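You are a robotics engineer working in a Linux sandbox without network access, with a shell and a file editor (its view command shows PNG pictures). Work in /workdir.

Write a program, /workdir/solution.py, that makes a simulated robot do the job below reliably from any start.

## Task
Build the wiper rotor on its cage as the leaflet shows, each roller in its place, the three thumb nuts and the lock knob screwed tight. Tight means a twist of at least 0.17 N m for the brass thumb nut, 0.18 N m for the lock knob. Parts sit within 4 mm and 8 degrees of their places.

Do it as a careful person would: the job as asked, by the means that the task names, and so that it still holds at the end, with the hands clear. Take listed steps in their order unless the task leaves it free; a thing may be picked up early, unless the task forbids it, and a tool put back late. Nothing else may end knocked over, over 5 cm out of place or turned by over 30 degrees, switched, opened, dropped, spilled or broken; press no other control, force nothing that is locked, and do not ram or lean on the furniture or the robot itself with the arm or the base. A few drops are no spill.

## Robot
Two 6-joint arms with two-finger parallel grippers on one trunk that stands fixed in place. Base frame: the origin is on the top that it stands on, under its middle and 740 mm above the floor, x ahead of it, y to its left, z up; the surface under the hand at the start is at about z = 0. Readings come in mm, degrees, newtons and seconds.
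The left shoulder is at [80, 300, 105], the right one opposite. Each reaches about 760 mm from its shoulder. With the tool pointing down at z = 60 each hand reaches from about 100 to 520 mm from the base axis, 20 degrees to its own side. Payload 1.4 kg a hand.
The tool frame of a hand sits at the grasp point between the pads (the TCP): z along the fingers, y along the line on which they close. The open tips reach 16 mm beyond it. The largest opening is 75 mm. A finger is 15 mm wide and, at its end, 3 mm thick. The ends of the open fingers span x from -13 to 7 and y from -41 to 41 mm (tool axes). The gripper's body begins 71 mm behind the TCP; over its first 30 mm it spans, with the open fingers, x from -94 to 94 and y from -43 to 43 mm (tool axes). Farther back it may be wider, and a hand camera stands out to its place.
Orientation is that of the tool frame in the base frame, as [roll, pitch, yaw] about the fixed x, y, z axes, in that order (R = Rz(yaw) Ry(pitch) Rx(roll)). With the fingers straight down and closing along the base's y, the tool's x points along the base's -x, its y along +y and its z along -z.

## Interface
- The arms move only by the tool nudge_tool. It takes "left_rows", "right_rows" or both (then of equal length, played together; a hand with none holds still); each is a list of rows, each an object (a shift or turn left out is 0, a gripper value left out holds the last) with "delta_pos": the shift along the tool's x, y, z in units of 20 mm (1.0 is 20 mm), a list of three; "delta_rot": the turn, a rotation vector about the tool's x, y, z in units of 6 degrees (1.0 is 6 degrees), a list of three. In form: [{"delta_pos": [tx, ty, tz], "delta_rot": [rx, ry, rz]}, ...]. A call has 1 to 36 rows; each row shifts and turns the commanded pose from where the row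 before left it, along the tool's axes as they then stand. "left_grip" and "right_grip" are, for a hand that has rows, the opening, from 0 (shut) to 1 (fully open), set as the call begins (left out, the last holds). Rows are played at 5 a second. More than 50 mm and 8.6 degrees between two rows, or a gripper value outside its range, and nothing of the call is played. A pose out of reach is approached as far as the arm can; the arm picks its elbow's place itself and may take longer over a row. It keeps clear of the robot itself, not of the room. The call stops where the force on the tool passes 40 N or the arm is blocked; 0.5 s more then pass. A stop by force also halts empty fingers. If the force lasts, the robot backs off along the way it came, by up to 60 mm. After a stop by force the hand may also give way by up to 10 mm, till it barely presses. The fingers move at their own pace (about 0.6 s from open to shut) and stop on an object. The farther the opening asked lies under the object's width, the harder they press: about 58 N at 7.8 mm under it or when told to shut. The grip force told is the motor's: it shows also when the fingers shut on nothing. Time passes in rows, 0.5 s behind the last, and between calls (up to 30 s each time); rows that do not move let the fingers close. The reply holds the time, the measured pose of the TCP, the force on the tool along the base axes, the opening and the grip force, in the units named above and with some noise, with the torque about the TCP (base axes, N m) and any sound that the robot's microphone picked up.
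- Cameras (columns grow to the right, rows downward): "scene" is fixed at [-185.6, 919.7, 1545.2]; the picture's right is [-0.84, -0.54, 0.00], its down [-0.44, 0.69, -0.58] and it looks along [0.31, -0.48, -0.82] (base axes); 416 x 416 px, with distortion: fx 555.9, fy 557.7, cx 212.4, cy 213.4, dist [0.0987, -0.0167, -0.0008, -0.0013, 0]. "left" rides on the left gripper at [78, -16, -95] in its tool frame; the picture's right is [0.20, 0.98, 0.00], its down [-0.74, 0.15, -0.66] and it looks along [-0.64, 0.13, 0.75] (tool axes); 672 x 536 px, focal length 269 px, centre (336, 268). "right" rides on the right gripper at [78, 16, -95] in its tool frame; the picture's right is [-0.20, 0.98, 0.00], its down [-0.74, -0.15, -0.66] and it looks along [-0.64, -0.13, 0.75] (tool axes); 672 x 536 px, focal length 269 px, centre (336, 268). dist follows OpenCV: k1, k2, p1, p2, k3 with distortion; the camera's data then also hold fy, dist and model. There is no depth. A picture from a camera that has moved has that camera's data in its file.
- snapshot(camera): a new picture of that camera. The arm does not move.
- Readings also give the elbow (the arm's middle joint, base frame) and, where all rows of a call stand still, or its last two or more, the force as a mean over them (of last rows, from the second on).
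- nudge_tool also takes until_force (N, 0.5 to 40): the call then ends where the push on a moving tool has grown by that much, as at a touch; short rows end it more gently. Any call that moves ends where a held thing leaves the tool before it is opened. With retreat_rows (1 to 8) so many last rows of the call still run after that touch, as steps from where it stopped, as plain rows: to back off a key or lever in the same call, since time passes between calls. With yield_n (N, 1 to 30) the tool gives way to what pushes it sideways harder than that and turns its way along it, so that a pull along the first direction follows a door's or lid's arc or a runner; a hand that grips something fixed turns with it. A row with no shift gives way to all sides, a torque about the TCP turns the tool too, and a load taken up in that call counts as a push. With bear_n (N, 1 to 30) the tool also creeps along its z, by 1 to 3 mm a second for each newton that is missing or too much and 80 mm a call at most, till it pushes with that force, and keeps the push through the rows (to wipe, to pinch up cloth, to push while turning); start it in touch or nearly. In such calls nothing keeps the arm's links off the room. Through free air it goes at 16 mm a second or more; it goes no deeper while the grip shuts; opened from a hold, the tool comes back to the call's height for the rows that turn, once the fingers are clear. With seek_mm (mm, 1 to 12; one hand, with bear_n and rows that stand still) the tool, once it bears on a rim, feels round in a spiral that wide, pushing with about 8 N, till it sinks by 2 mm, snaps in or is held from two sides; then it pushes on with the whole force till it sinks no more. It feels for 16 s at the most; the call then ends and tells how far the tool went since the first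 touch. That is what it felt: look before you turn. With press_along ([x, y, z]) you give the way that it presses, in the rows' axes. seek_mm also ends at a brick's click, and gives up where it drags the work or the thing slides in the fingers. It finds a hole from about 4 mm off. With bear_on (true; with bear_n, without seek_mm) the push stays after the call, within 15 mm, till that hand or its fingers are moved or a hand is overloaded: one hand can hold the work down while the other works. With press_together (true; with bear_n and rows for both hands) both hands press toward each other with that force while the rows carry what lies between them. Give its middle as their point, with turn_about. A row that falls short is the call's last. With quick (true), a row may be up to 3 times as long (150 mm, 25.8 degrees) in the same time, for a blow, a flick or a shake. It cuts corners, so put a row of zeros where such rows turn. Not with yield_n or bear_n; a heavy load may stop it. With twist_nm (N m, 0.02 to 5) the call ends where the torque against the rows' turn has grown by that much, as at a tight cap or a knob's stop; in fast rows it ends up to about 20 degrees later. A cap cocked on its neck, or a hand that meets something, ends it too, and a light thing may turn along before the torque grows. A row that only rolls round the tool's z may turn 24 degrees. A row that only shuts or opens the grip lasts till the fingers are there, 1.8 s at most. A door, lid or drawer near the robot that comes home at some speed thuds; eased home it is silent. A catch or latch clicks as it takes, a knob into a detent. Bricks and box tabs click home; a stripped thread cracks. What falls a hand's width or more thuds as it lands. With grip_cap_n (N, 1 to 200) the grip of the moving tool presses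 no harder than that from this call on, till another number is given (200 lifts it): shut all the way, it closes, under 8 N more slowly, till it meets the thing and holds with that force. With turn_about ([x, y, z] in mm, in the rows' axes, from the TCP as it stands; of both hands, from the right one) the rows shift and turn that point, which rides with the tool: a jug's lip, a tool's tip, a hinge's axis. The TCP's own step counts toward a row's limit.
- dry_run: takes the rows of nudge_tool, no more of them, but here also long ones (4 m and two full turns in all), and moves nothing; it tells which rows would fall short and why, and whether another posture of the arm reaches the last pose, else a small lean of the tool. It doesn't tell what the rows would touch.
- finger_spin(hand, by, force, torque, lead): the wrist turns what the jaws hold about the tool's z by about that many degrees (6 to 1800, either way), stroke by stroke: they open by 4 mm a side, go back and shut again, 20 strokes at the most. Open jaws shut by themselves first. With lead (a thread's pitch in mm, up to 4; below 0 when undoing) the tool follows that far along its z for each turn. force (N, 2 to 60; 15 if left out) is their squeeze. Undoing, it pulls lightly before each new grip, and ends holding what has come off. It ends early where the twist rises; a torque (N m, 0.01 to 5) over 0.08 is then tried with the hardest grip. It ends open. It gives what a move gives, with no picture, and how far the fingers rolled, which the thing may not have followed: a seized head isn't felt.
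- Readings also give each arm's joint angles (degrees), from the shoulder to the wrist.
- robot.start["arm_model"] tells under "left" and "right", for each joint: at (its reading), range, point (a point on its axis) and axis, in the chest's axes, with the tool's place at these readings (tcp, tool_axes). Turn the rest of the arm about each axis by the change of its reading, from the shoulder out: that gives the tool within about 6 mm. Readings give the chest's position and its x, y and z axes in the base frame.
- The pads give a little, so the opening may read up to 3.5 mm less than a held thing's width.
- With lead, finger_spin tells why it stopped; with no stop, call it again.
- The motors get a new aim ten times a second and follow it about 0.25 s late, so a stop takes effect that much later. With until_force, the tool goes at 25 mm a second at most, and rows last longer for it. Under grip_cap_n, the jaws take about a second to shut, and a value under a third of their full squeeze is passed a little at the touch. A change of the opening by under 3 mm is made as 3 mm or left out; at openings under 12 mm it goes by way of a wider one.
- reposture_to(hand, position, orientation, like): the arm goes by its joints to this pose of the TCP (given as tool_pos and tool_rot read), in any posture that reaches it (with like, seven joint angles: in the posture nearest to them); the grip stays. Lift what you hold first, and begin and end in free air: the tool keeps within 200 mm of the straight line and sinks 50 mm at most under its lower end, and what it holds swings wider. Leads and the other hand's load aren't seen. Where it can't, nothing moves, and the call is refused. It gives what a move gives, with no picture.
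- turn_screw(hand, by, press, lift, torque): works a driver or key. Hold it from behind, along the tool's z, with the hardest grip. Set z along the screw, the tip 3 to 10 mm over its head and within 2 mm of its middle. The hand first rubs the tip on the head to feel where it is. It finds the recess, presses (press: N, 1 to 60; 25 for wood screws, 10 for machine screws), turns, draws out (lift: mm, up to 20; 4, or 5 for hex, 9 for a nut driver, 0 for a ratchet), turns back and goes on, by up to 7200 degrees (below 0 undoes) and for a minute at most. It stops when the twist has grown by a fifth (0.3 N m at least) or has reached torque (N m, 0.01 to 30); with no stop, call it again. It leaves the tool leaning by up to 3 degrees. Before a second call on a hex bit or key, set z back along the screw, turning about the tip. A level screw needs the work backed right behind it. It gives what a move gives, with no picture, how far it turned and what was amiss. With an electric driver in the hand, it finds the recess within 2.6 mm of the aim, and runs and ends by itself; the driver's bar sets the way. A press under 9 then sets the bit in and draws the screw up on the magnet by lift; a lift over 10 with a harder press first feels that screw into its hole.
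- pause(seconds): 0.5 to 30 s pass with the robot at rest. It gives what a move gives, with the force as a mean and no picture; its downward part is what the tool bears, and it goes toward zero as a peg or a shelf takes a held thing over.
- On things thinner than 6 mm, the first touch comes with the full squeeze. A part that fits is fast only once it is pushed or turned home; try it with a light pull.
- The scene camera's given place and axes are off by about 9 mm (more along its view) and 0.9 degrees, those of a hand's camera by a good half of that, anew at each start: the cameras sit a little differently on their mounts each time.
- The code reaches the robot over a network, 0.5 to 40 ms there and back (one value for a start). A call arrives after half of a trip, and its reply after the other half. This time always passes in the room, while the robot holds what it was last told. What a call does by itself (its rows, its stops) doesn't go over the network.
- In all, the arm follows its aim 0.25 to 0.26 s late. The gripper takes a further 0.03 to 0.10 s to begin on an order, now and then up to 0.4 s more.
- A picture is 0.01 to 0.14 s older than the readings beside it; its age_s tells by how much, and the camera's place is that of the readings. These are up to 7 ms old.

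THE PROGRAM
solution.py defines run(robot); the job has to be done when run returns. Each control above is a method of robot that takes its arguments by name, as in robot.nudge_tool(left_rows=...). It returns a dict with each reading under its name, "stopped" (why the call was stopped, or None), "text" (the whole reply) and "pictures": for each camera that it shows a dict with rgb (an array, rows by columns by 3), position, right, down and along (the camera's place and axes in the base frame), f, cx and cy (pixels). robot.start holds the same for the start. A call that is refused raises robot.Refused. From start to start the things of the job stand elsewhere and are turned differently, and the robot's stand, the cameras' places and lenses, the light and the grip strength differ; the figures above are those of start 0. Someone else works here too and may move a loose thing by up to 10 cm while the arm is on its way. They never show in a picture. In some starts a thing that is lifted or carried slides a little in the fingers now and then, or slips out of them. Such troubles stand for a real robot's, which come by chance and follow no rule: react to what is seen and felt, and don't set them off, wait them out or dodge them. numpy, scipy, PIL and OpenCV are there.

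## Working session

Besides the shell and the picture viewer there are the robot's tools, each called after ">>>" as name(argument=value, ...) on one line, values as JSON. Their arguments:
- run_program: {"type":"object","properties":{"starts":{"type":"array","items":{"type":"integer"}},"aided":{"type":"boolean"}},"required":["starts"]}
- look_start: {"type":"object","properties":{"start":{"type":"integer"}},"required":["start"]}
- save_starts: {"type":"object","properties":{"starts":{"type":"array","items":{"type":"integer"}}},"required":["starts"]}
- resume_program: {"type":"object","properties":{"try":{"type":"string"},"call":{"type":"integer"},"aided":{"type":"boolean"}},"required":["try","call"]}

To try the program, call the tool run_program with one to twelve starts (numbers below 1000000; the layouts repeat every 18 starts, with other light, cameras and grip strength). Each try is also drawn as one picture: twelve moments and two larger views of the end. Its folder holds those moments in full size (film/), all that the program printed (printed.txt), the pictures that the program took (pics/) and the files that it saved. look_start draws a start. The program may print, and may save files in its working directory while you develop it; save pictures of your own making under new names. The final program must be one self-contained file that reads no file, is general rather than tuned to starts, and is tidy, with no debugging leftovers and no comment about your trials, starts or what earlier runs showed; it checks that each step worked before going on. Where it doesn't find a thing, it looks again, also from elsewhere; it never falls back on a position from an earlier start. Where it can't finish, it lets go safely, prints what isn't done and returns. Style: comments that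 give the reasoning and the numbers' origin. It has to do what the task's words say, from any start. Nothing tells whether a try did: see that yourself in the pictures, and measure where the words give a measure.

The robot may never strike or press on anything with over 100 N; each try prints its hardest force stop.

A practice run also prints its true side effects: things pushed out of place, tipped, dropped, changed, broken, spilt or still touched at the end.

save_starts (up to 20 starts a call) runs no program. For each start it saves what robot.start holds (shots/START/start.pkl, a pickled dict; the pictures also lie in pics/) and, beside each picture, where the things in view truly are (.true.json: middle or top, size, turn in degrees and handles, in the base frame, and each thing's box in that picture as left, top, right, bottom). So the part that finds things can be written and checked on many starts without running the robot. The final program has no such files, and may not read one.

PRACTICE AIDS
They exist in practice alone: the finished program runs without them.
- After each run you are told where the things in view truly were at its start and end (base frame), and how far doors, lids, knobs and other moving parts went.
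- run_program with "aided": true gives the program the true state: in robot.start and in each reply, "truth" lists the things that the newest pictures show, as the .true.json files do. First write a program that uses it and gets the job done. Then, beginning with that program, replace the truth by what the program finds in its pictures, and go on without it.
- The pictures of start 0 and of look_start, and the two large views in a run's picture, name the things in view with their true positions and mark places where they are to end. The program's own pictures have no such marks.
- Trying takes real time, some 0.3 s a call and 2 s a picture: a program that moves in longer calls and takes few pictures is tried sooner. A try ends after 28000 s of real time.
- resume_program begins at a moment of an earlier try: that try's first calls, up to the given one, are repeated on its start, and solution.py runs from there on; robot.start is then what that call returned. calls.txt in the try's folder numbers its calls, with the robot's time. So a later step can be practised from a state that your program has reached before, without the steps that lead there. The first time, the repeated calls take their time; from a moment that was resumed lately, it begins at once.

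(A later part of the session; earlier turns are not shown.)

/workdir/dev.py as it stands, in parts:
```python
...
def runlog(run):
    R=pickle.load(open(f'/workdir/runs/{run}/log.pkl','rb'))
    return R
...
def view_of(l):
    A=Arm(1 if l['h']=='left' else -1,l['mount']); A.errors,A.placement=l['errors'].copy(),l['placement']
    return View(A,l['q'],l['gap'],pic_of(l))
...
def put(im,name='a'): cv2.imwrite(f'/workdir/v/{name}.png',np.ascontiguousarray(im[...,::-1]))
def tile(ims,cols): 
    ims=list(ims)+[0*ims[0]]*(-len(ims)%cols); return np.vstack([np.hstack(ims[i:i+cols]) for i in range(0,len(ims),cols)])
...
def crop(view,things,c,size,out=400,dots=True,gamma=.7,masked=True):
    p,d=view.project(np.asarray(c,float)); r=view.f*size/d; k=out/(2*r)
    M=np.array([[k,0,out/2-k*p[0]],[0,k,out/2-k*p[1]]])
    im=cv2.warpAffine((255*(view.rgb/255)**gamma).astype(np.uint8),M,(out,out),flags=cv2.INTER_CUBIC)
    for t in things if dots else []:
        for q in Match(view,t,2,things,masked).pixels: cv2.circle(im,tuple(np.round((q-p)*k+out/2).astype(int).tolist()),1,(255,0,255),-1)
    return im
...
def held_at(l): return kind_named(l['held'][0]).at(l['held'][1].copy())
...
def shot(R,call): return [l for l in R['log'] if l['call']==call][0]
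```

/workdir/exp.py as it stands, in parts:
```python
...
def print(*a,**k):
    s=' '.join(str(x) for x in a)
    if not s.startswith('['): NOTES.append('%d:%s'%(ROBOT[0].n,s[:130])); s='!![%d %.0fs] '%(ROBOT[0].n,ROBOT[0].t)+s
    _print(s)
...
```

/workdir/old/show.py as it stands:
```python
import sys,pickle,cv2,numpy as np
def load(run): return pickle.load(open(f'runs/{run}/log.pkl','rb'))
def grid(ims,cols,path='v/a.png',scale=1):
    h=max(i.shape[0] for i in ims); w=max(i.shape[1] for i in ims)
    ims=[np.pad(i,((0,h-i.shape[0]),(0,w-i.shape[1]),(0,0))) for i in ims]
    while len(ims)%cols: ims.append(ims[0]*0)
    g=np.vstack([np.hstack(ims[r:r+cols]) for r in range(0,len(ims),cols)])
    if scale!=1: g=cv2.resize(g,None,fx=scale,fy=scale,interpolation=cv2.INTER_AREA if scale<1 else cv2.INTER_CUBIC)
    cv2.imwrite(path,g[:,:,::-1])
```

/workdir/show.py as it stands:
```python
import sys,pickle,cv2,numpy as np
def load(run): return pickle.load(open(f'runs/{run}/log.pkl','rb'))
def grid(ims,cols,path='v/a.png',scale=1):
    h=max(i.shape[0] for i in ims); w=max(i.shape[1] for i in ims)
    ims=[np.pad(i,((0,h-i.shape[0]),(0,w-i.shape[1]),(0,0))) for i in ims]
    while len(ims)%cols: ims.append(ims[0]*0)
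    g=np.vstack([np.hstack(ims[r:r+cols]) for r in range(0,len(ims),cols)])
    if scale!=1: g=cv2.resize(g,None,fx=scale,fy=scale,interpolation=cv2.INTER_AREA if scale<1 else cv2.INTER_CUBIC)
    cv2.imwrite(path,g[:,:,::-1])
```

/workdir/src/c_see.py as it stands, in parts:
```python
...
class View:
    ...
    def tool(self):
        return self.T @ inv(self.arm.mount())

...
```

```bash
cd /workdir; sed -n '155,168p' runs/022_start31/calls.txt | tr '\n' ';'; echo; sed -n '224,234p' runs/022_start32/calls.txt | tr '\n' ';'; echo; sed -n '252,263p' runs/022_start35/calls.txt | tr '\n' ';'; echo; head -3 runs/022_start35/calls.txt; export OMP_NUM_THREADS=1; cat > t1.py <<'E'
from dev import *
R=runlog('022_start35'); ims=[]
for c in (103,106,109,111,145,148,159,170):
    l=shot(R,c); v=view_of(l); p=held_at(l); p.T=v.tool@p.T
    print(c,[(t['centre'],t['tilt']) for t in l['truth'] if 'nut' in t['name'] and t['centre'][2]>100])
    ims.append(crop(v,[],p.at,34,370))
put(tile(ims,4))
E
python3 t1.py
```

```text
155 422.0 s nudge_tool;156 424.8 s nudge_tool;157 427.7 s nudge_tool;158 430.4 s nudge_tool;159 433.3 s nudge_tool;160 436.3 s nudge_tool;161 439.4 s nudge_tool;162 442.1 s nudge_tool;163 449.5 s nudge_tool;164 450.8 s nudge_tool;165 452.1 s nudge_tool;166 461.3 s nudge_tool;167 464.5 s nudge_tool;168 464.5 s snapshot;
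224 548.3 s nudge_tool;225 550.2 s nudge_tool;226 552.4 s nudge_tool;227 554.4 s nudge_tool;228 556.6 s nudge_tool;229 558.5 s nudge_tool;230 561.0 s nudge_tool;231 562.5 s nudge_tool;232 563.9 s nudge_tool;233 567.5 s nudge_tool;234 567.5 s snapshot;
252 693.2 s nudge_tool;253 696.1 s nudge_tool;254 699.3 s nudge_tool;255 702.3 s nudge_tool;256 705.4 s nudge_tool;257 708.4 s nudge_tool;258 711.5 s nudge_tool;259 713.7 s nudge_tool;260 715.0 s nudge_tool;261 723.8 s nudge_tool;262 727.1 s nudge_tool;263 727.1 s snapshot;
1 2.8 s nudge_tool
2 5.6 s nudge_tool
3 9.7 s nudge_tool
103 []
106 []
109 []
111 []
145 []
148 []
159 []
170 []
```

View /workdir/v/a.png

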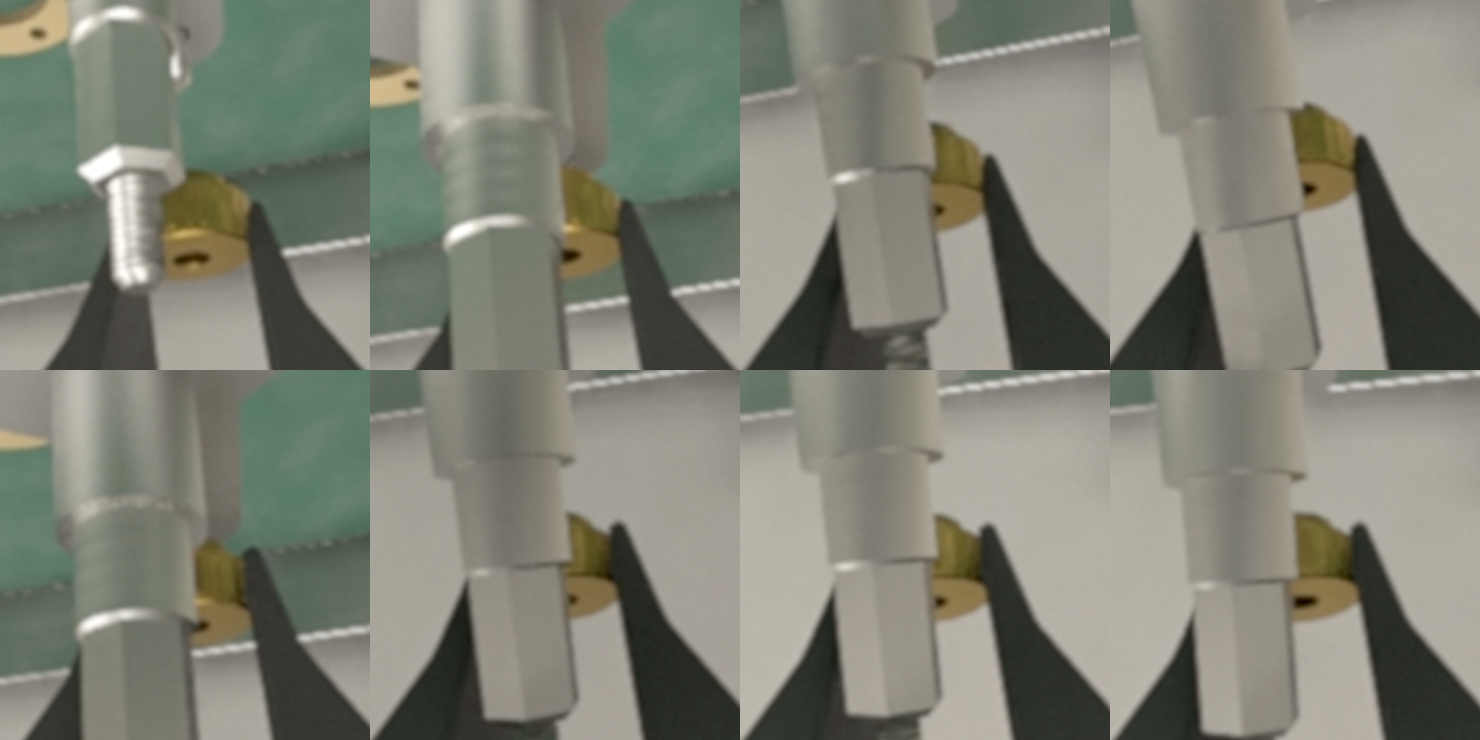

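```bash
cd /workdir; p(){ grep -v '^-----' runs/022_start$1/printed.txt | awk -v a=$2 -v b=$3 '{s=$0; sub(/^!*\[/,"",s); n=s+0; if(n>=a&&n<=b&&$0~/^!*\[/)print}' | cut -c1-${4:-175}; }; p 34 316 437; echo; p 31 345 372 | grep -v 'way\|too near'; echo; p 32 256 270;  p 32 351 420; echo; p 35 378 391; export OMP_NUM_THREADS=1; cat > t1.py <<'E'
from dev import *
R=runlog('022_start34'); ims=[]
for l in R['log']:
    if 316<l['call']<440: print(l['call'],[(t['centre'],t['tilt']) for t in l['truth'] if 'disc' in t['name']],end='; ')
E
python3 t1.py
```

```text
[316 939s] seen 0.94 -6.51
[316 939s] MARK the spreader disc on the shaft
[316 939s] way right 1.89 30.0 0.0 [ 130.3  -442.98    0.91] None
[318 946s] pick fit spreader disc 0.94 0.91 [ 0.05 -1.28  0.52 -0.    0.   -0.  ]
[321 952s] shut 22.7 [0.   0.05 0.53] [-0.07  0.28  0.57] None
!![323 956s] Trouble with the spreader disc on the shaft: the right arm was stopped: stopped in row 6 (right hand): the held thing left the tool; the commanded pose is now the
[325 962s] seen 0.61 12.5
[327 966s] seen 0.35 42.58
[330 978s] seen 0.16 2.54
!![330 978s] the spreader disc on the shaft has hung up 13 mm too high
[330 978s] way left -0.06 40.47 0.54 [319.81 -69.62 197.5 ] (array([250.,  80.,   0.]), 0.00011459347208369784)
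[332 1011s] pick fit spreader disc 0.37 0.29 [ 1.52  7.73 -0.37 -0.   -0.   -0.26]
!![332 1011s] Trouble with the spreader disc on the shaft: it is no longer where it was
[334 1014s] seen 0.15 -0.26
[336 1018s] seen 0.35 44.95
[339 1031s] seen 0.3 32.53
[367 1117s] way right 0.23 30.0 0.0 [ 163.17 -443.1    -0.25] None
[370 1130s] pick fit spreader disc 0.96 0.9 [1.66 1.42 1.34 0.   0.   0.  ]
[373 1136s] shut 23.0 [-1.24  0.33  0.55] [0.11 0.51 0.63] None
!![375 1137s] SOUND thud
!![375 1144s] Trouble with the spreader disc on the shaft: the right arm was stopped: stopped in row 15 (right hand): the held thing left the tool; the commanded pose is now t
[377 1148s] seen 0.53 32.49
[379 1152s] seen 0.58 39.72
[382 1164s] seen 0.2 -0.42
!![382 1164s] the spreader disc on the shaft has hung up 40 mm too high
[382 1164s] way left -2.51 40.25 0.69 [319.76 -69.81 224.72] (array([250.,  80.,   0.]), 0.00011459347208369784)
[384 1196s] pick fit spreader disc 0.21 0.07 [ 6.61 -7.96 -0.06  0.    0.   -1.17]
!![384 1196s] Trouble with the spreader disc on the shaft: it is no longer where it was
[386 1200s] seen 0.27 40.12
[388 1204s] seen 0.23 0.01
[391 1217s] seen 0.29 29.89
[419 1301s] way right 2.38 30.0 0.0 [ 312.12 -364.68    0.42] None
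[422 1314s] pick fit spreader disc 0.97 0.89 [0.54 0.36 0.68 0.   0.   0.  ]
[425 1320s] shut 21.4 [0.19 0.39 0.92] [ 0.38 -0.15  0.2 ] None
[428 1332s] gauge 0.97 0.97 [-0.79 -1.1  -2.6   1.62 -1.65  0.01] [-0.09 -0.33  0.36  0.04  0.05 -0.03]
[430 1335s] lower -12.0 [  0.1    0.52 -11.74  -0.09   0.06   0.09] [ 1.8  0.9 -1.6]
[431 1336s] lower -12.0 [ -0.25   0.99 -11.74  -0.17   0.13   0.09] [1.5 0.4 0. ]
[432 1338s] lower -12.0 [  0.37   0.38 -10.66  -0.13  -0.13   0.  ] [1.3 0.2 0.3]
[433 1339s] lowest 1.91 0.0 [0.4 0.2 0.4]
[437 1345s] seen 0.83 1.72
[437 1345s] MARK the hex coupling on the shaft
[437 1345s] way right 1.0 30.0 0.0 [210.62 -72.64   0.55] None

[347 1070s] pick fit spreader disc 0.81 0.92 [ 0.76  0.55  0.27  0.   -0.   -0.  ]
[349 1073s] shut 35.7 [-0.65 -0.33 28.1 ] [-0.1 -0.2  0.9] right hand out of reach, approached as far as the arm can: row 2 (row 2: the arm would meet the robot's body; short 
!![351 1075s] Trouble with the spreader disc on the shaft: the fingers missed it

[256 624s] seen 0.91 -6.83
[256 624s] MARK the thumb nut on the red rod
[256 624s] way left -7.09 30.0 0.0 [265.7  110.23  -0.  ] None
[258 630s] pick fit thumb nut 0.55 0.91 [ 2.45 -6.34 -0.16  0.    0.    0.  ]
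[261 636s] shut 13.6 [ 0.06 -0.52  0.38] [ 0.07 -0.05 -0.04] None
!![263 639s] Trouble with the thumb nut on the red rod: the fingers missed it
[267 646s] way right -20.37 24.0 0.0 [ 143.19 -320.92    0.18] None
!![270 657s] Trouble with the thumb nut on the red rod: the right arm would come too near the robot's body
[270 657s] way right -2.6 10.0 0.0 [ 143.19 -320.92    0.18] (array([ 290., -540.,    0.]), 0.00011459347208369784)
[351 927s] seen 0.98 -6.73
[351 927s] MARK the thumb nut on the yellow rod
[351 927s] way left -15.55 45.0 90.0 [272.46 108.44  11.53] (array([189.14,  -0.52,   0.72]), 6.399935360800689)
[353 935s] pick fit thumb nut 0.92 0.97 [ 1.99  1.01  0.59  0.   -0.    3.64]
[356 941s] shut 0.0 [ 7.02 -4.8   6.57] [0.81 0.37 1.83] None
!![358 943s] Trouble with the thumb nut on the yellow rod: the fingers missed it
!![399 1070s] Trouble with the thumb nut on the yellow rod: not to be found: thumb nut
!![399 1070s] Trouble with the thumb nut on the yellow rod: none is known to be on the table
[403 1090s] way right -4.84 45.0 90.0 [263.01 103.33  11.48] (array([ 290.7 , -539.28,    0.72]), 6.399930898101682)
[406 1126s] pick fit thumb nut 0.96 0.93 [-1.13  2.06  0.2  -0.    0.    2.78]
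[409 1131s] shut 20.3 [-0.79 -0.04 -1.69] [-0.39 -0.61  0.14] None
[413 1148s] set down (np.float64(3.651484285416429), np.float64(19.24877236671448)) [-2.   0.6  6. ]
[419 1161s] way right 3.45 30.0 0.0 [ 294.09 -537.53    1.82] None

!![378 1053s] Trouble with the thumb nut on the yellow rod: the right arm would come too near the robot's body
[378 1053s] way left -0.06 40.0 0.0 [ 161.32 -275.56    0.03] (array([190.,   0.,   0.]), 0.00011459347208369784)
[384 1079s] pick fit thumb nut 0.5 0.97 [-1.72 -6.05  0.86  0.    0.    0.  ]
!![384 1079s] Trouble with the thumb nut on the yellow rod: it is no longer where it was
[389 1091s] way right -4.35 30.0 0.0 [ 158.46 -280.36    2.5 ] None
!![391 1101s] Trouble with the thumb nut on the yellow rod: the right arm would come too near the robot's body
[391 1101s] way left -6.66 40.0 0.0 [ 158.46 -280.36    2.5 ] (array([190.,   0.,   0.]), 0.00011459347208369784)
318 [([136.0, -442.0, 7.0], 0)]; 325 [([168.0, -441.0, 7.0], 0)]; 327 [([168.0, -441.0, 7.0], 0)]; 330 [([168.0, -441.0, 7.0], 0)]; 332 [([168.0, -441.0, 7.0], 0)]; 334 [([168.0, -441.0, 7.0], 0)]; 336 [([168.0, -441.0, 7.0], 0)]; 339 [([168.0, -441.0, 7.0], 0)]; 341 [([168.0, -441.0, 7.0], 0)]; 343 [([168.0, -441.0, 7.0], 0)]; 345 [([168.0, -441.0, 7.0], 0)]; 348 [([168.0, -441.0, 7.0], 0)]; 350 [([168.0, -441.0, 7.0], 0)]; 352 [([168.0, -441.0, 7.0], 0)]; 355 [([168.0, -441.0, 7.0], 0)]; 357 [([168.0, -441.0, 7.0], 0)]; 359 [([168.0, -441.0, 7.0], 0)]; 361 [([168.0, -441.0, 7.0], 0)]; 363 [([168.0, -441.0, 7.0], 0)]; 365 [([168.0, -441.0, 7.0], 0)]; 367 [([168.0, -441.0, 7.0], 0)]; 370 [([168.0, -441.0, 7.0], 0)]; 377 [([316.0, -363.0, 7.0], 0)]; 379 [([316.0, -363.0, 7.0], 0)]; 382 [([316.0, -363.0, 7.0], 0)]; 384 [([316.0, -363.0, 7.0], 0)]; 386 [([316.0, -363.0,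 7.0], 0)]; 388 [([316.0, -363.0, 7.0], 0)]; 391 [([316.0, -363.0, 7.0], 0)]; 393 [([316.0, -363.0, 7.0], 0)]; 395 [([316.0, -363.0, 7.0], 0)]; 397 [([316.0, -363.0, 7.0], 0)]; 400 [([316.0, -363.0, 7.0], 0)]; 402 [([316.0, -363.0, 7.0], 0)]; 404 [([316.0, -363.0, 7.0], 0)]; 407 [([316.0, -363.0, 7.0], 0)]; 409 [([316.0, -363.0, 7.0], 0)]; 411 [([316.0, -363.0, 7.0], 0)]; 413 [([316.0, -363.0, 7.0], 0)]; 415 [([316.0, -363.0, 7.0], 0)]; 417 [([316.0, -363.0, 7.0], 0)]; 419 [([316.0, -363.0, 7.0], 0)]; 422 [([316.0, -363.0, 7.0], 0)]; 428 [([323.0, -73.0, 251.0], 2)]; 437 [([325.0, -69.0, 191.0], 0)]; 439 [([325.0, -69.0, 191.0], 0)]; 
```

```bash
cd /workdir && ls && wc -l src/* && cat build.py ed.py && cat hooks.py exp.py late.py
```

```text
build.py
dev.py
ed.py
exp.py
fake.py
hooks.py
late.py
lib0.py
old
pics
plan_all.py
runs
shots
show.py
solution.py
src
start0
state.py
t1.py
t2.py
t3.py
v
   104 src/a_head.py
   108 src/b_arm.py
   304 src/c_see.py
   152 src/d_models.py
   323 src/e_move.py
   102 src/f_calib.py
   105 src/g_survey.py
   203 src/h_find.py
   193 src/i_plan.py
   180 src/j_bench.py
   357 src/k_work.py
   113 src/l_run.py
  2244 total
import glob,sys
s=''.join(open(f).read() for f in sorted(glob.glob('/workdir/src/*.py')))
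s=s.rstrip()+'\n'
for f in sys.argv[1:]: s+='\n\n'+open(f).read()
compile(s,'solution.py','exec'); open('/workdir/solution.py','w').write(s); print(len(s.split('\n')),'lines')

import symtable,builtins,ast,re
top=symtable.symtable(s,'s','exec'); known={x.get_name() for x in top.get_symbols() if x.is_assigned() or x.is_imported() or x.is_namespace()}|set(dir(builtins))
def walk(t):
    for x in t.get_symbols():
        if x.is_global() and x.is_referenced() and x.get_name() not in known: print('UNDEFINED',x.get_name(),'in',t.get_name())
    for c in t.get_children(): walk(c)
walk(top)
if len(sys.argv)==1:
    for n in ast.walk(ast.parse(s)):
        if isinstance(n,(ast.FunctionDef,ast.ClassDef)) and len(re.findall(r'\b'+n.name+r'\b',s))<2 and n.name not in('run','__init__'): print('UNUSED',n.name)
def sub(f,a,b,n=1):
    p='/workdir/'+(f if '.' in f else [x for x in __import__('glob').glob('src/*.py') if x.startswith('src/'+f)][0]); s=open(p).read()
    assert s.count(a)>=1,('missing',f,a)
    assert n==0 or s.count(a)==n,('count',s.count(a),f,a)
    open(p,'w').write(s.replace(a,b))
def block(f,start,end,new):
    "replaces from the line that begins with start up to (not including) end"
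    p='/workdir/'+[x for x in __import__('glob').glob('src/*.py') if x.startswith('src/'+f)][0]; s=open(p).read()
    assert s.count(start)==1,('start',s.count(start),start)
    i=s.index(start); j=s.index(end,i+len(start)) if end else len(s)
    open(p,'w').write(s[:i]+new+s[j:])
# ---- development only
import pickle,time,os,base64,zlib
np.set_printoptions(precision=2,suppress=True,linewidth=220)
LOG=[]; TAG=['']; WALL={}; ROBOT=[None]; MARKS={}
def LOG_(*a): print('[%d %.0fs]'%(ROBOT[0].n,ROBOT[0].t),*[round(x,2) if isinstance(x,float) else x for x in a])
def look(self):
    r=self.robot.snapshot(camera=self.name); pic=r['pictures'][self.name]
    v=View(self.arm,self.q,self.gap,pic)
    LOG.append(dict(h=self.name,q=self.q,gap=self.gap,tag=TAG[0],aim=self.aim.copy(),t=self.reply['t'],call=ROBOT[0].n,truth=r.get('truth'),errors=self.arm.errors.copy(),placement=self.arm.placement,mount=self.arm.told_mount,
        held=self.held and (self.held.kind.name,self.held.T.copy()),pic=dict(rgb=cv2.imencode('.png',np.asarray(pic['rgb'],np.uint8))[1].tobytes(),f=pic['f'],cx=pic['cx'],cy=pic['cy'])))
    v.n=len(LOG)-1
    return v
Hand.look=look
def save(**k): pickle.dump(dict(log=LOG,marks=MARKS,**k),open('log.pkl','wb'))
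class Timed:
    def __init__(s,r): s.r=r; s.start=r.start; s.Refused=r.Refused; WALL['t0']=time.time(); s.n=0; s.t=0; ROBOT[0]=s; s.truth=None
    def fake(s):
        s.start=dict(s.start,pictures={h:dict(position=np.zeros(3),right=X,down=Y,along=Z) for h in ('left','right')}); return s
    def __getattr__(s,n):
        f=getattr(s.r,n)
        def g(**k):
            t=time.time(); s.n+=1; o=f(**k); [print('SOUND',o[x]) for x in o if 'sound' in x or 'heard' in x]; WALL[n]=WALL.get(n,0)+time.time()-t; s.t=o.get('t',s.t); s.truth=o.get('truth') or s.truth; return o
        return g
def wall(): print('wall %.0f cpu %.0f'%(time.time()-WALL['t0'],time.process_time()),{k:round(v) for k,v in WALL.items() if k!='t0'})
def things_out(ps): return [(p.kind.name,p.T.copy()) for p in ps]
def things_in(ps): return [[k for k in KINDS if k.name==n][0].at(T) for n,T in ps]
def mark(b,name,**extra):
    "keeps all that a resumed try needs"
    if 'fixed' not in MARKS: MARKS['fixed']=[np.round(p*4).astype(np.int16) for p in b.fixed]
    MARKS[ROBOT[0].n]=dict(name=name,call=ROBOT[0].n,base=b.base,loose=things_out(b.loose),mounted=things_out(b.mounted),extra=extra,
        hands=[dict(errors=h.arm.errors.copy(),placement=h.arm.placement,mount=h.arm.told_mount,aim=h.aim.copy(),lag=h.lag.copy(),opening=h.opening,q=h.q.copy(),gap=h.gap,held=things_out([h.held] if h.held else [])) for h in b.hands])
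    LOG_('MARK',name)
def restore(robot):
    "the embedded state whose postures are those of robot.start"
    class Stub(Hand):
        def note(s,r):
            if 'left_tool_pos' in r: Hand.note(s,r)
    robot.fake(); b=Bench(robot)
    S=min(STATE,key=lambda S:sum(span(h.q,d['q']) for h,d in zip(b.hands,S['hands']))+abs(S.get('t',0)-robot.start['t'])*('t' in S))
    b.base=S['base']; b.loose=things_in(S['loose']); b.mounted=things_in(S['mounted']); b.fixed=[p/4 for p in S['fixed']]; robot.n=S['call']; robot.t=robot.start['t']
    for h,d in zip(b.hands,S['hands']):
        h.arm.errors,h.arm.placement,h.arm.told_mount,h.aim,h.lag,h.opening=d['errors'],d['placement'],d['mount'],d['aim'],d['lag'],d['opening']
        h.held=(things_in(d['held'])+[None])[0]
    print('restored',S['name'],S['call'],[round(span(h.q,d['q']),1) for h,d in zip(b.hands,S['hands'])])
    return b,S
def tr(name): return [(t['centre'],t['yaw'],t['tilt'],t['foot_top_z']) for t in ROBOT[0].truth or [] if name in t['name'] and t['foot_top_z'][0]>16]
job=run; NOTES=[]; _print=print
def print(*a,**k):
    s=' '.join(str(x) for x in a)
    if not s.startswith('['): NOTES.append('%d:%s'%(ROBOT[0].n,s[:130])); s='!![%d %.0fs] '%(ROBOT[0].n,ROBOT[0].t)+s
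    _print(s)
def BEGIN_(b,step): TAG[0]=step.name; mark(b,step.name)
def STROKE_(hand,step,why,deg,turned,z):
    if why or turned<150: LOG_('stroke',round(deg),round(turned),z,'gap',hand.gap,'tz',twist_about(hand,step.seat[:3,3]),why and why[:70])
def run(robot):
    TAG[0]='round'
    try: job(Timed(robot))
    finally:
        save(); _print('-'*2400); _print('\n'.join(NOTES[-8:])); _print('t',round(ROBOT[0].t),'wall %.0f cpu %.0f'%(time.time()-WALL['t0'],time.process_time()))
all_steps=leaflet_steps
def leaflet_steps(): return all_steps()[13:]
```

```bash
cd /workdir && cat src/a_head.py src/b_arm.py src/e_move.py
```

```text
"""Builds the wiper rotor on its cage.

All lengths are in mm and all angles in degrees.  The "world" frame is that of
the jig: its origin lies on the table under the middle of the cage, x points to
the green dot and z up.  Poses are 4 x 4 matrices.
"""
import itertools
import math
import re

import cv2
import numpy as np
from scipy import ndimage
from scipy.spatial import ConvexHull, cKDTree


class Failed(Exception):
    """A step did not work; the text says which."""


class Blocked(Failed):
    """A move was given up before it began."""


class Lost(Failed):
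    """A search of the whole table was in vain."""


# ---------------------------------------------------------------- geometry

X, Y, Z = np.eye(3)


def unit(v):
    return v / (np.linalg.norm(v, axis=-1, keepdims=True) + 1e-12)


def rmat(rotation_vector):
    return cv2.Rodrigues(np.radians(np.asarray(rotation_vector, float)))[0]


def rvec(matrix):
    return np.degrees(cv2.Rodrigues(np.ascontiguousarray(matrix[:3, :3]))[0].ravel())


def pose(at=(0, 0, 0), turn=None):
    T = np.eye(4)
    T[:3, 3] = at
    if turn is not None:
        T[:3, :3] = turn
    return T


def inv(T):
    return pose(-T[:3, :3].T @ T[:3, 3], T[:3, :3].T)


def apply(T, points):
    return np.asarray(points, float) @ T[:3, :3].T + T[:3, 3]


def shifted(T, by):
    return pose(T[:3, 3] + by, T[:3, :3])


def twisted(T, twist, about=None):
    """T turned by twist[3:] about a point (its own origin if none is given), then shifted by twist[:3]."""
    about = T[:3, 3] if about is None else about
    R = rmat(twist[3:])
    return pose(about + R @ (T[:3, 3] - about) + twist[:3], R @ T[:3, :3])


def between(A, B):
    """The twist that takes pose A to pose B."""
    return np.r_[B[:3, 3] - A[:3, 3], rvec(B[:3, :3] @ A[:3, :3].T)]


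def angle(a, b):
    return math.degrees(math.acos(np.clip(unit(a) @ unit(b), -1, 1)))


def from_line(points, a, b):
    """How far each point is from the straight piece between a and b."""
    share = np.clip((points - a) @ (b - a) / ((b - a) @ (b - a)), 0, 1)
    return np.linalg.norm(points - a - share[:, None] * (b - a), axis=1)


def heading(v):
    return math.degrees(math.atan2(v[1], v[0]))


def wrap(a, period=360):
    return (a + period / 2) % period - period / 2


def polar(radius, bearing, z=0.0):
    return np.array([radius * math.cos(math.radians(bearing)), radius * math.sin(math.radians(bearing)), z])


def tool_turn(bearing, pitch, roll=0.0):
    """Fingers down, then leant by pitch so that they point toward the bearing; the camera hangs behind."""
    return rmat(Z * bearing) @ rmat(-Y * pitch) @ rmat(Z * roll) @ np.diag([-1.0, 1.0, -1.0])


# ---------------------------------------------------------------- the arms

# Joint ranges and link lengths are those of robot.start["arm_model"].  Of its seven readings the
# third is a dummy that stays at 0; it is left out here.
LOW = np.array([-148.0, -88, 2, -88, 2, -118])
HIGH = np.array([173.0, 118, 175, 88, 178, 118])
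UPPER_ARM, FOREARM, WRIST = 264.0, np.array([245.0, 0, 60]), 74.0
HAND = np.array([166.3, 0, -44])  # wrist centre to TCP, along and across the last axis
TO_TOOL = rmat(Y * 90)

# Where an arm truly is differs from its readings by: the place of its foot (6 numbers), a zero
# error of each joint (6), a sag of each joint under gravity (6, degrees per N m) and the place
# of its camera on the hand (6).  These are fitted to pictures, from the following means and spreads.
FOOT, ZERO, SAG, MOUNT = slice(0, 6), slice(6, 12), slice(12, 18), slice(18, 24)
ERROR_MEAN = np.r_[np.zeros(12), 0, 0.03, 0.06, 0.4, 1.0, 0.5, np.zeros(6)]
ERROR_SPREAD = np.array([60, 60, 8, 0.7, 0.7, 4, 0.01, 2.5, 2.5, 2.5, 2.5, 2.5,
                         0.01, 0.02, 0.03, 0.1, 0.3, 0.5, 4, 4, 4, 0.5, 0.5, 0.5])


class Arm:
    """The geometry of one arm: as the robot reckons it (base frame) and as it truly is (world frame)."""

    def __init__(self, side, mount):
        self.side = side  # 1 left, -1 right
        self.shoulder = np.array([60, 300.0 * side, 105])
        self.told_mount = mount
        self.errors = ERROR_MEAN.copy()
        self.placement = np.eye(4)  # base frame to world, roughly; the FOOT errors refine it

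    def chain(self, q):
        """The joints' places, their axes and the tool's pose, in the base frame."""
        s = self.side
        R1 = rmat(Z * -s * q[0])
        R2 = R1 @ rmat(Y * q[1])
        R3 = R1 @ rmat(Y * (q[1] + q[2] - 90))
        R4 = R1 @ rmat(Y * (q[1] + q[2] + q[3] - 90))
        R5 = R4 @ rmat(Z * s * (q[4] - 90))
        R6 = R5 @ rmat(X * -s * q[5])
        places = np.cumsum([self.shoulder, 20 * R1[:, 0], UPPER_ARM * R2[:, 2], R3 @ FOREARM,
                            WRIST * R4[:, 0], np.zeros(3)], axis=0)
        axes = np.array([-s * Z, R1[:, 1], R1[:, 1], R1[:, 1], s * R4[:, 2], -s * R5[:, 0]])
        return places, axes, pose(places[5] + R6 @ HAND, R6 @ TO_TOOL)

    def read_pose(self, q):
        return self.chain(q)[2]

    def read_joints(self, T):
        """The joint angles for a tool pose in the base frame (elbow up), or None where it is too far."""
        R6 = T[:3, :3] @ TO_TOOL.T
        w = T[:3, 3] - R6 @ HAND - self.shoulder
        swing = heading(w)
        M = rmat(Z * -swing) @ R6
        dip = math.atan2(-M[2, 0], M[0, 0])
        out = math.hypot(w[0], w[1]) - 20 - WRIST * math.cos(dip)
        up = w[2] + WRIST * math.sin(dip)
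        a, b, c = UPPER_ARM, np.linalg.norm(FOREARM), math.hypot(out, up)
        if not abs(a - b) < c < a + b:
            return None
        q2 = 90 - math.degrees(math.atan2(up, out) + math.acos((a * a + c * c - b * b) / (2 * a * c)))
        q3 = 180 - math.degrees(math.acos((a * a + b * b - c * c) / (2 * a * b)) - math.atan2(FOREARM[2], FOREARM[0]))
        s = self.side
        return np.array([-s * swing, q2, q3, math.degrees(dip) - q2 - q3 + 90,
                         90 + s * math.degrees(math.asin(np.clip(M[1, 0], -1, 1))),
                         -s * math.degrees(math.atan2(-M[1, 2], M[1, 1]))])

    def gravity(self, q):
        """The torque of gravity on each joint, N m.  The masses are rough; the SAG numbers scale them."""
        p, axes, T = self.chain(q)
        middles = np.array([(p[1] + p[2]) / 2, (p[2] + p[3]) / 2, (p[3] + p[4]) / 2, p[4], apply(T, [-40, 0, -90])])
        weights = 9.81e-3 * np.array([1.2, 1.0, 0.45, 0.4, 0.7])
        levers = np.array([weights[first:] @ (middles[first:] - p[j]) for j, first in enumerate((0, 0, 1, 2, 3, 4))])
        return axes[:, 1] * levers[:, 0] - axes[:, 0] * levers[:, 1]

    def foot(self, errors=None):
        e = self.errors if errors is None else errors
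        return twisted(self.placement, e[FOOT], apply(self.placement, self.shoulder))

    def true_joints(self, q, errors=None):
        e = self.errors if errors is None else errors
        return q + e[ZERO] + e[SAG] * self.gravity(q)

    def tool(self, q, errors=None):
        """Where the tool truly is, in the world, when the joints read q."""
        return self.foot(errors) @ self.read_pose(self.true_joints(q, errors))

    def mount(self, errors=None):
        return twisted(self.told_mount, (self.errors if errors is None else errors)[MOUNT])

    def camera(self, q, errors=None):
        return self.tool(q, errors) @ self.mount(errors)

    def solve(self, T, margin=2.0):
        """The readings at which the tool truly has the world pose T; None if that is too near a limit."""
        wanted = self.read_joints(inv(self.foot()) @ T)
        if wanted is None:
            return None
        q = wanted - self.errors[ZERO]
        for _ in range(2):
            q = q + wanted - self.true_joints(q)
        # Below 32 degrees the elbow is so straight that small steps of the tool need large ones of it.
        return q if room(q) >= margin and q[2] > 32 else None


def room(q):
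    """How far the joints are from their nearest limit."""
    return min((q - LOW).min(), (HIGH - q).min())


# ---------------------------------------------------------------- keeping clear of things


def surface(thing, spacing=5.0):
    """Points all over a thing, in the world."""
    rings = []
    for x, y, radius, bottom, top, bore in thing.shape.solids:
        levels = np.linspace(bottom, top, int((top - bottom) / spacing) + 2)
        lids = [(r, z) for r in np.arange(bore, radius - 2, spacing) for z in (bottom, top)]
        for r, z in [(radius, z) for z in levels] + lids:
            rings.append(circle(r, z, (x, y), max(6, int(2 * np.pi * r / spacing)))[:, :3])
    return apply(thing.T, np.vstack(rings))


def limb_balls(arm, q):
    """The arm behind the gripper as a row of balls: their middles in the world and their radii."""
    places, axes, T = arm.chain(arm.true_joints(q))
    limbs = [(places[0] - Z * 90, places[0], 50), (places[1], places[2], 45), (places[2], places[3], 45),
             (places[3], places[4], 42), (places[4], places[4] + 55 * arm.side * axes[4], 35),
             (places[4], apply(T, [-44, 0, -110]), 34),
             (apply(T, [-15, 0, -125]), apply(T @ arm.told_mount, [0, 0, -25]), 12)]
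    middles = [np.linspace(a, b, int(np.linalg.norm(b - a) / (0.6 * r)) + 2) for a, b, r in limbs]
    return apply(arm.foot(), np.vstack(middles)), np.repeat([r for _, _, r in limbs], [len(m) for m in middles])


CAMERA_BOX = box((-16, 16), (-16, 16), (2, -36))  # in the camera's frame
TIP_FACES, ROOT_FACES, CARRIAGE_FACES, CAMERA_FACES = map(faces, (FINGER_TIP, FINGER_ROOT, CARRIAGE, CAMERA_BOX))


def outside(planes, points):
    """How far the nearest point is from a convex body, at the least."""
    return (points @ planes[:, :3].T + planes[:, 3]).max(axis=1).min(initial=99.0)


TRUNK_LEAN = np.array([-0.28, 0, 1])


def from_robot(arm, q, gap):
    """How far the hand stays outside the room that the robot keeps free round its own body, going by its readings.

    The sizes come from where dry_run draws the line; they are good to about 10 mm.  The other arm counts as parked.
    """
    places, _, T = arm.chain(q)
    other = arm.chain(PARKED)[0] * [1, -1, 1]
    outline = gripper_outline(gap)
    groups = [(apply(T, np.vstack(outline + [box((-94, -40), (0,), (-68, -96))])), 0),
              (apply(T @ arm.told_mount, CAMERA_BOX), -14), (np.linspace(places[3], apply(T, [-44, 0, -110]), 5), 30)]
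    points = np.vstack([group for group, _ in groups])
    thickness = np.concatenate([np.full(len(group), size) for group, size in groups])
    least = np.linalg.norm(np.maximum(abs(abs(points) - [60, 300, 0]) - [36, 100, 20], 0), axis=1).min() - 6
    for a, b, radius in ((places[0] * [1, 1, 0], places[0], 62), (places[1], places[2], 44), (other[0] * [1, 1, 0], other[0], 62),
                         (other[1], other[2], 52), (0 * Z, 12 * Z, 60), (0 * Z, 700 * TRUNK_LEAN, 36)):
        least = min(least, (from_line(points, a, b) - thickness).min() - radius)
    return least


# Within this distance of the line that from_robot draws, on either side, the robot itself has to be asked.
DOUBT = 12.0


class Obstacles:
    """Points on everything that a hand has to keep clear of."""

    def __init__(self, points):
        self.points = np.vstack(points)
        self.nudge = 0.0  # by how much the fingertips may push things aside
        self.tree = cKDTree(self.points)

    def from_gripper(self, arm, T, gap):
        """The least distance of gripper and camera from things; for all but the fingertips also from the table."""
        near = self.points[self.tree.query_ball_point(apply(T, [0, 0, -60]), 170)]
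        local = apply(inv(T), near)
        folded = np.c_[local[:, 0], abs(local[:, 1]) - gap / 2, local[:, 2]]
        camera = T @ arm.told_mount
        return min(outside(TIP_FACES, folded) + self.nudge, outside(ROOT_FACES, folded), outside(CARRIAGE_FACES, local),
                   outside(CAMERA_FACES, apply(inv(camera), near)),
                   apply(camera, CAMERA_BOX)[:, 2].min(), apply(T, np.vstack(gripper_outline(gap)[2:]))[:, 2].min())

    def from_limbs(self, arm, q):
        middles, radii = limb_balls(arm, q)
        moving = slice(8, None)  # the first balls are the arm's foot and shoulder
        return min((self.tree.query(middles[moving], distance_upper_bound=150)[0] - radii[moving]).min(),
                   (middles[moving, 2] - radii[moving]).min())

    def from_arm(self, arm, q, gap):
        return min(self.from_gripper(arm, arm.tool(q), gap), self.from_limbs(arm, q), from_robot(arm, q, gap) + DOUBT)

    def clearance(self, arm, q, gap, load=None):
        """The least distance of the arm, and of a load given by points in the tool frame, from things and table."""
        T = arm.tool(q)
        least = min(self.from_arm(arm, q, gap), apply(T, [0, 0, 16])[2])
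        if load is not None:
            load = apply(T, load)
            least = min(least, self.tree.query(load, distance_upper_bound=60)[0].min(), load[:, 2].min())
        return least


# ---------------------------------------------------------------- moving a hand

# Shoulder, elbow and wrist angles that carry the hand about 250 and 370 mm above the table.
HIGH_POSTURES = np.array([[-5.0, 80, 85], [-20, 80, 70]])
PARKED = np.array([-60.0, -5, 80, 85, 90, 0])
# A joint's turn by one degree moves the hand by about so many mm.
LEVER = np.array([7.0, 7, 6, 4.5, 3.5, 2.5])


def span(q0, q1):
    return float(np.linalg.norm((q1 - q0) * LEVER))


def eased(count):
    """Shares of a way that begin and end slowly, so that the trailing arm neither cuts corners nor swings."""
    rows = np.arange(count)
    pace = np.minimum(np.minimum(rows, rows[::-1]) * 0.4 + 0.25, 1)
    return np.cumsum(pace) / pace.sum()


class Hand:
    def __init__(self, robot, name):
        self.robot, self.name = robot, name
        start = robot.start
        picture = start["pictures"][name]
        camera = pose(picture["position"], np.array([picture["right"], picture["down"], picture["along"]]).T)
        self.arm = Arm(1 if name == "left" else -1, inv(self.told_pose(start)) @ camera)
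        self.note(start)
        # Rows go on from the last commanded pose, which no reading gives; "aim" keeps track of it.
        self.aim = self.q.copy()
        self.lag = np.zeros(6)  # by how much the aim has to lead the readings
        self.opening = self.gap
        self.held = None  # a Thing whose pose is in the tool frame
        self.refused = []  # postures that have not worked out in the present step

    def told_pose(self, reply):
        roll, pitch, yaw = reply[self.name + "_tool_rot"]
        return pose(reply[self.name + "_tool_pos"], rmat(Z * yaw) @ rmat(Y * pitch) @ rmat(X * roll))

    def note(self, reply):
        self.reply = reply
        # The tool's pose is read to 0.1 mm, which is finer than the joints' own readings of 0.1 degrees.
        self.q = self.arm.read_joints(self.told_pose(reply))
        if self.q is None:
            self.q = np.delete(np.array(reply[self.name + "_joint angles"], float), 2)
        self.gap = reply[self.name + "_finger_gap"]
        self.force = np.array(reply.get(self.name + "_mean force", reply[self.name + "_contact_force"]), float)
        self.torque = np.array(reply[self.name + "_ft_torque"], float)

    @property
    def tool(self):
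        return self.arm.tool(self.q)

    @property
    def goal(self):
        """The world pose that the tool was last sent to."""
        return self.arm.tool(self.aim - self.lag)

    def holds(self):
        """Whether shut fingers have a part between them: all parts read 17 mm or more, the rods 8."""
        return self.gap > 12

    def look(self):
        picture = self.robot.snapshot(camera=self.name)["pictures"][self.name]
        return View(self.arm, self.q, self.gap, picture)

    def rows(self, goals):
        poses = [self.arm.read_pose(q) for q in [self.aim] + [q + self.lag for q in goals]]
        steps = [inv(a) @ b for a, b in zip(poses, poses[1:])]
        return {self.name + "_rows": [{"delta_pos": (s[:3, 3] / 20).tolist(), "delta_rot": (rvec(s) / 6).tolist()} for s in steps]}

    def play(self, goals, opening=None, **options):
        """Sends the hand through joint readings, one a row.  Returns why it ended early, or None."""
        if opening is not None:
            self.opening = opening
            options[self.name + "_grip"] = float(np.clip(opening / 75, 0, 1))
        for first in range(0, len(goals), 36):
            some = goals[first:first + 36]
            aims = [self.aim] + [q + self.lag for q in some]
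            try:
                self.note(self.robot.nudge_tool(**self.rows(some), **options))
            except self.robot.Refused as refusal:
                return str(refusal)
            self.aim = aims[-1]
            short = re.search(r".*(out of reach|short by).*", self.reply["text"])
            why = self.reply["stopped"] or (short and short.group(0))
            if short:
                self.refused.append(goals[-1])
            if why:
                # The command is left about where the tool got to on its way.
                way = np.vstack([np.linspace(a, b, 20) for a, b in zip(aims, aims[1:])])
                self.aim = self.q if "the measured one" in why else min(way, key=lambda q: span(q, self.q))
                return why
        return None

    def allowed(self, goals):
        """Whether the robot will go through these readings.  Where they come near its body, it is asked."""
        if min(from_robot(self.arm, q, self.opening) for q in goals) > DOUBT:
            return True
        some = [goals[i] for i in np.unique(np.linspace(0, len(goals) - 1, 36).round().astype(int))]
        return "short" not in self.robot.dry_run(**self.rows(some))["text"]

    def still(self, rows):
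        return [self.aim - self.lag] * rows

    def move(self, goals, opening=None):
        why = self.play(goals, opening)
        if why:
            raise Failed(f"the {self.name} arm was stopped: {why}")

    def grip(self, opening):
        self.move(self.still(4), opening)

    def joint_rows(self, q0, q1):
        # A row may have 50 mm and 8.6 degrees.  A part is carried at half that pace, so as not to fling it.
        longest = 48 if self.held is None else 24
        for count in range(int(span(q0, q1) / 80) + 2, 400):
            goals = [q0 + share * (q1 - q0) for share in eased(count)]
            poses = [self.arm.read_pose(q) for q in [q0] + goals]
            steps = np.array([between(a, b) for a, b in zip(poses, poses[1:])])
            if np.linalg.norm(steps[:, :3], axis=1).max() < longest and np.linalg.norm(steps[:, 3:], axis=1).max() < 8.4:
                return goals

    def line_rows(self, T, step):
        """Readings along the straight line to the world pose T; None if the arm cannot follow it."""
        start = self.goal
        twist = between(start, T)
        count = int(max(np.linalg.norm(twist[:3]) / step, np.linalg.norm(twist[3:]) / 4)) + 1
        goals = [self.arm.solve(twisted(start, twist * (i + 1) / count), 0.3) for i in range(count)]
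        return None if any(q is None for q in goals) else goals

    def line(self, T, step=12.0):
        goals = self.line_rows(T, step)
        if goals is None:
            raise Failed(f"the {self.name} arm cannot follow a straight line from here")
        self.move(goals)

    def posture(self, T):
        q = self.arm.solve(T, 0.3)
        if q is None:
            raise Failed(f"the {self.name} arm cannot reach far enough")
        return q

    def route(self, target, obstacles, gap, margin=25.0):
        """The corners of a short way in joint space that keeps the margin, save near its two ends."""
        start = self.aim - self.lag
        load = None if self.held is None else surface(self.held, 8)
        ends = [(q, obstacles.clearance(self.arm, q, gap, load)) for q in (start, target)]
        known = {}

        def free(a, b):
            def allowed(q):
                needed = min([margin] + [clear - 1.5 + margin / 200 * span(q, end) for end, clear in ends])
                return obstacles.clearance(self.arm, q, gap, load) >= needed
            key = a.tobytes() + b.tobytes()
            if key not in known:
                way = np.linspace(a, b, int(span(a, b) / 20) + 2)[1:]
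                known[key] = all(map(allowed, way[2::5])) and all(map(allowed, way))
            return known[key]

        def raised(share, height, posture):
            q = start + share * (target - start)
            q[1:4] += height * (posture - q[1:4])
            return q

        lifts = [(0.2, HIGH_POSTURES[0])] + [(height, posture) for posture in HIGH_POSTURES for height in (0.4, 0.7, 1)]
        ways = [[]] + [[raised(share, *lift)] for share in np.linspace(0, 1, 5) for lift in lifts]
        ways += [[raised(a, *first), raised(1 - b, *second)] for a in (0, 0.2) for b in (0, 0.2)
                 for first in lifts for second in lifts]
        # In a tight corner the hand first has to back out, straight up or along its fingers; likewise at the other end.
        exits = [[out for T in [self.arm.tool(q)] for by in (Z, -T[:3, 2], Z - T[:3, 2]) for length in (45, 90)
                  for out in [self.arm.solve(shifted(T, unit(by) * length))] if out is not None and free(q, out)]
                 for q in (start, target)]
        ways.sort(key=lambda way: sum(map(span, [start] + way, way + [target])))
        # Where none of these will do, ways by chance may.
        chance = np.random.default_rng(0)

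        def detour():
            middle = [raised(share, *lifts[chance.integers(7)]) + chance.normal(0, chance.choice([1, 100]) / LEVER)
                      for share in np.sort(chance.random(chance.integers(1, 3)))]
            first, last = ([out[chance.integers(len(out))]] if out else [] for out in exits)
            return first + middle + last

        for way in ways + [detour() for _ in range(400)]:
            if all(room(q) > 1 and q[2] > 32 for q in way) and all(map(free, [start] + way, way + [target])):
                return way + [target]
        return None

    def travel(self, target, obstacles, opening=None, then=()):
        """Goes to a posture by a free way, provided that the robot will also go on to the postures in "then"."""
        gap = max(self.gap, self.opening, opening or 0)
        corners = self.route(target, obstacles, gap) or self.route(target, obstacles, gap, 12)
        if corners is None:
            self.refused.append(target)
            raise Blocked(f"there is no free way for the {self.name} arm")
        starts = [self.aim - self.lag] + corners
        rows = [q for a, b in zip(starts, corners) for q in self.joint_rows(a, b)]
        if then and opening is not None and from_robot(self.arm, then[-1], opening) < DOUBT and opening != self.opening:
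            self.grip(opening)
        if not self.allowed(rows + list(then)):
            self.refused.append(([target] + list(then))[-1])
            raise Blocked(f"the {self.name} arm would come too near the robot's body")
        self.settle(target, rows, opening)

    def approach_rows(self, q):
        """A last small swing into q that is the same each time, so that friction and play always lie alike.

        Shoulder, elbow and wrist pitch turn as they do when the hand goes down, which is what comes next.
        """
        lower = self.arm.solve(shifted(self.arm.tool(q), -Z * 3), -5)
        sense = np.ones(6) if lower is None else np.where(lower < q, -1.0, 1.0)
        sense[[0, 4, 5]] = 1
        back = q - sense * np.minimum([0.9, 0.7, 0.9, 0.9, 1.0, 1.0], np.maximum(np.where(sense > 0, q - LOW, HIGH - q) - 0.5, 0))
        return sense, [back, back] + [back + share * (q - back) for share in (0.4, 0.7, 0.9, 1, 1)]

    def settle(self, q, rows=(), opening=None):
        """Plays the rows, then swings into q.  Returns the twist by which the tool missed it."""
        sense, swing = self.approach_rows(q)
        # Coming in like that, each joint stays about a third of a degree short of its command.
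        self.lag = 0.33 * sense
        self.move(list(rows) + swing, opening)
        # What is left over is mostly a drift of the command; booking it so takes it out of the next move.
        self.aim = self.q + self.lag
        return between(self.tool, self.arm.tool(q))
```

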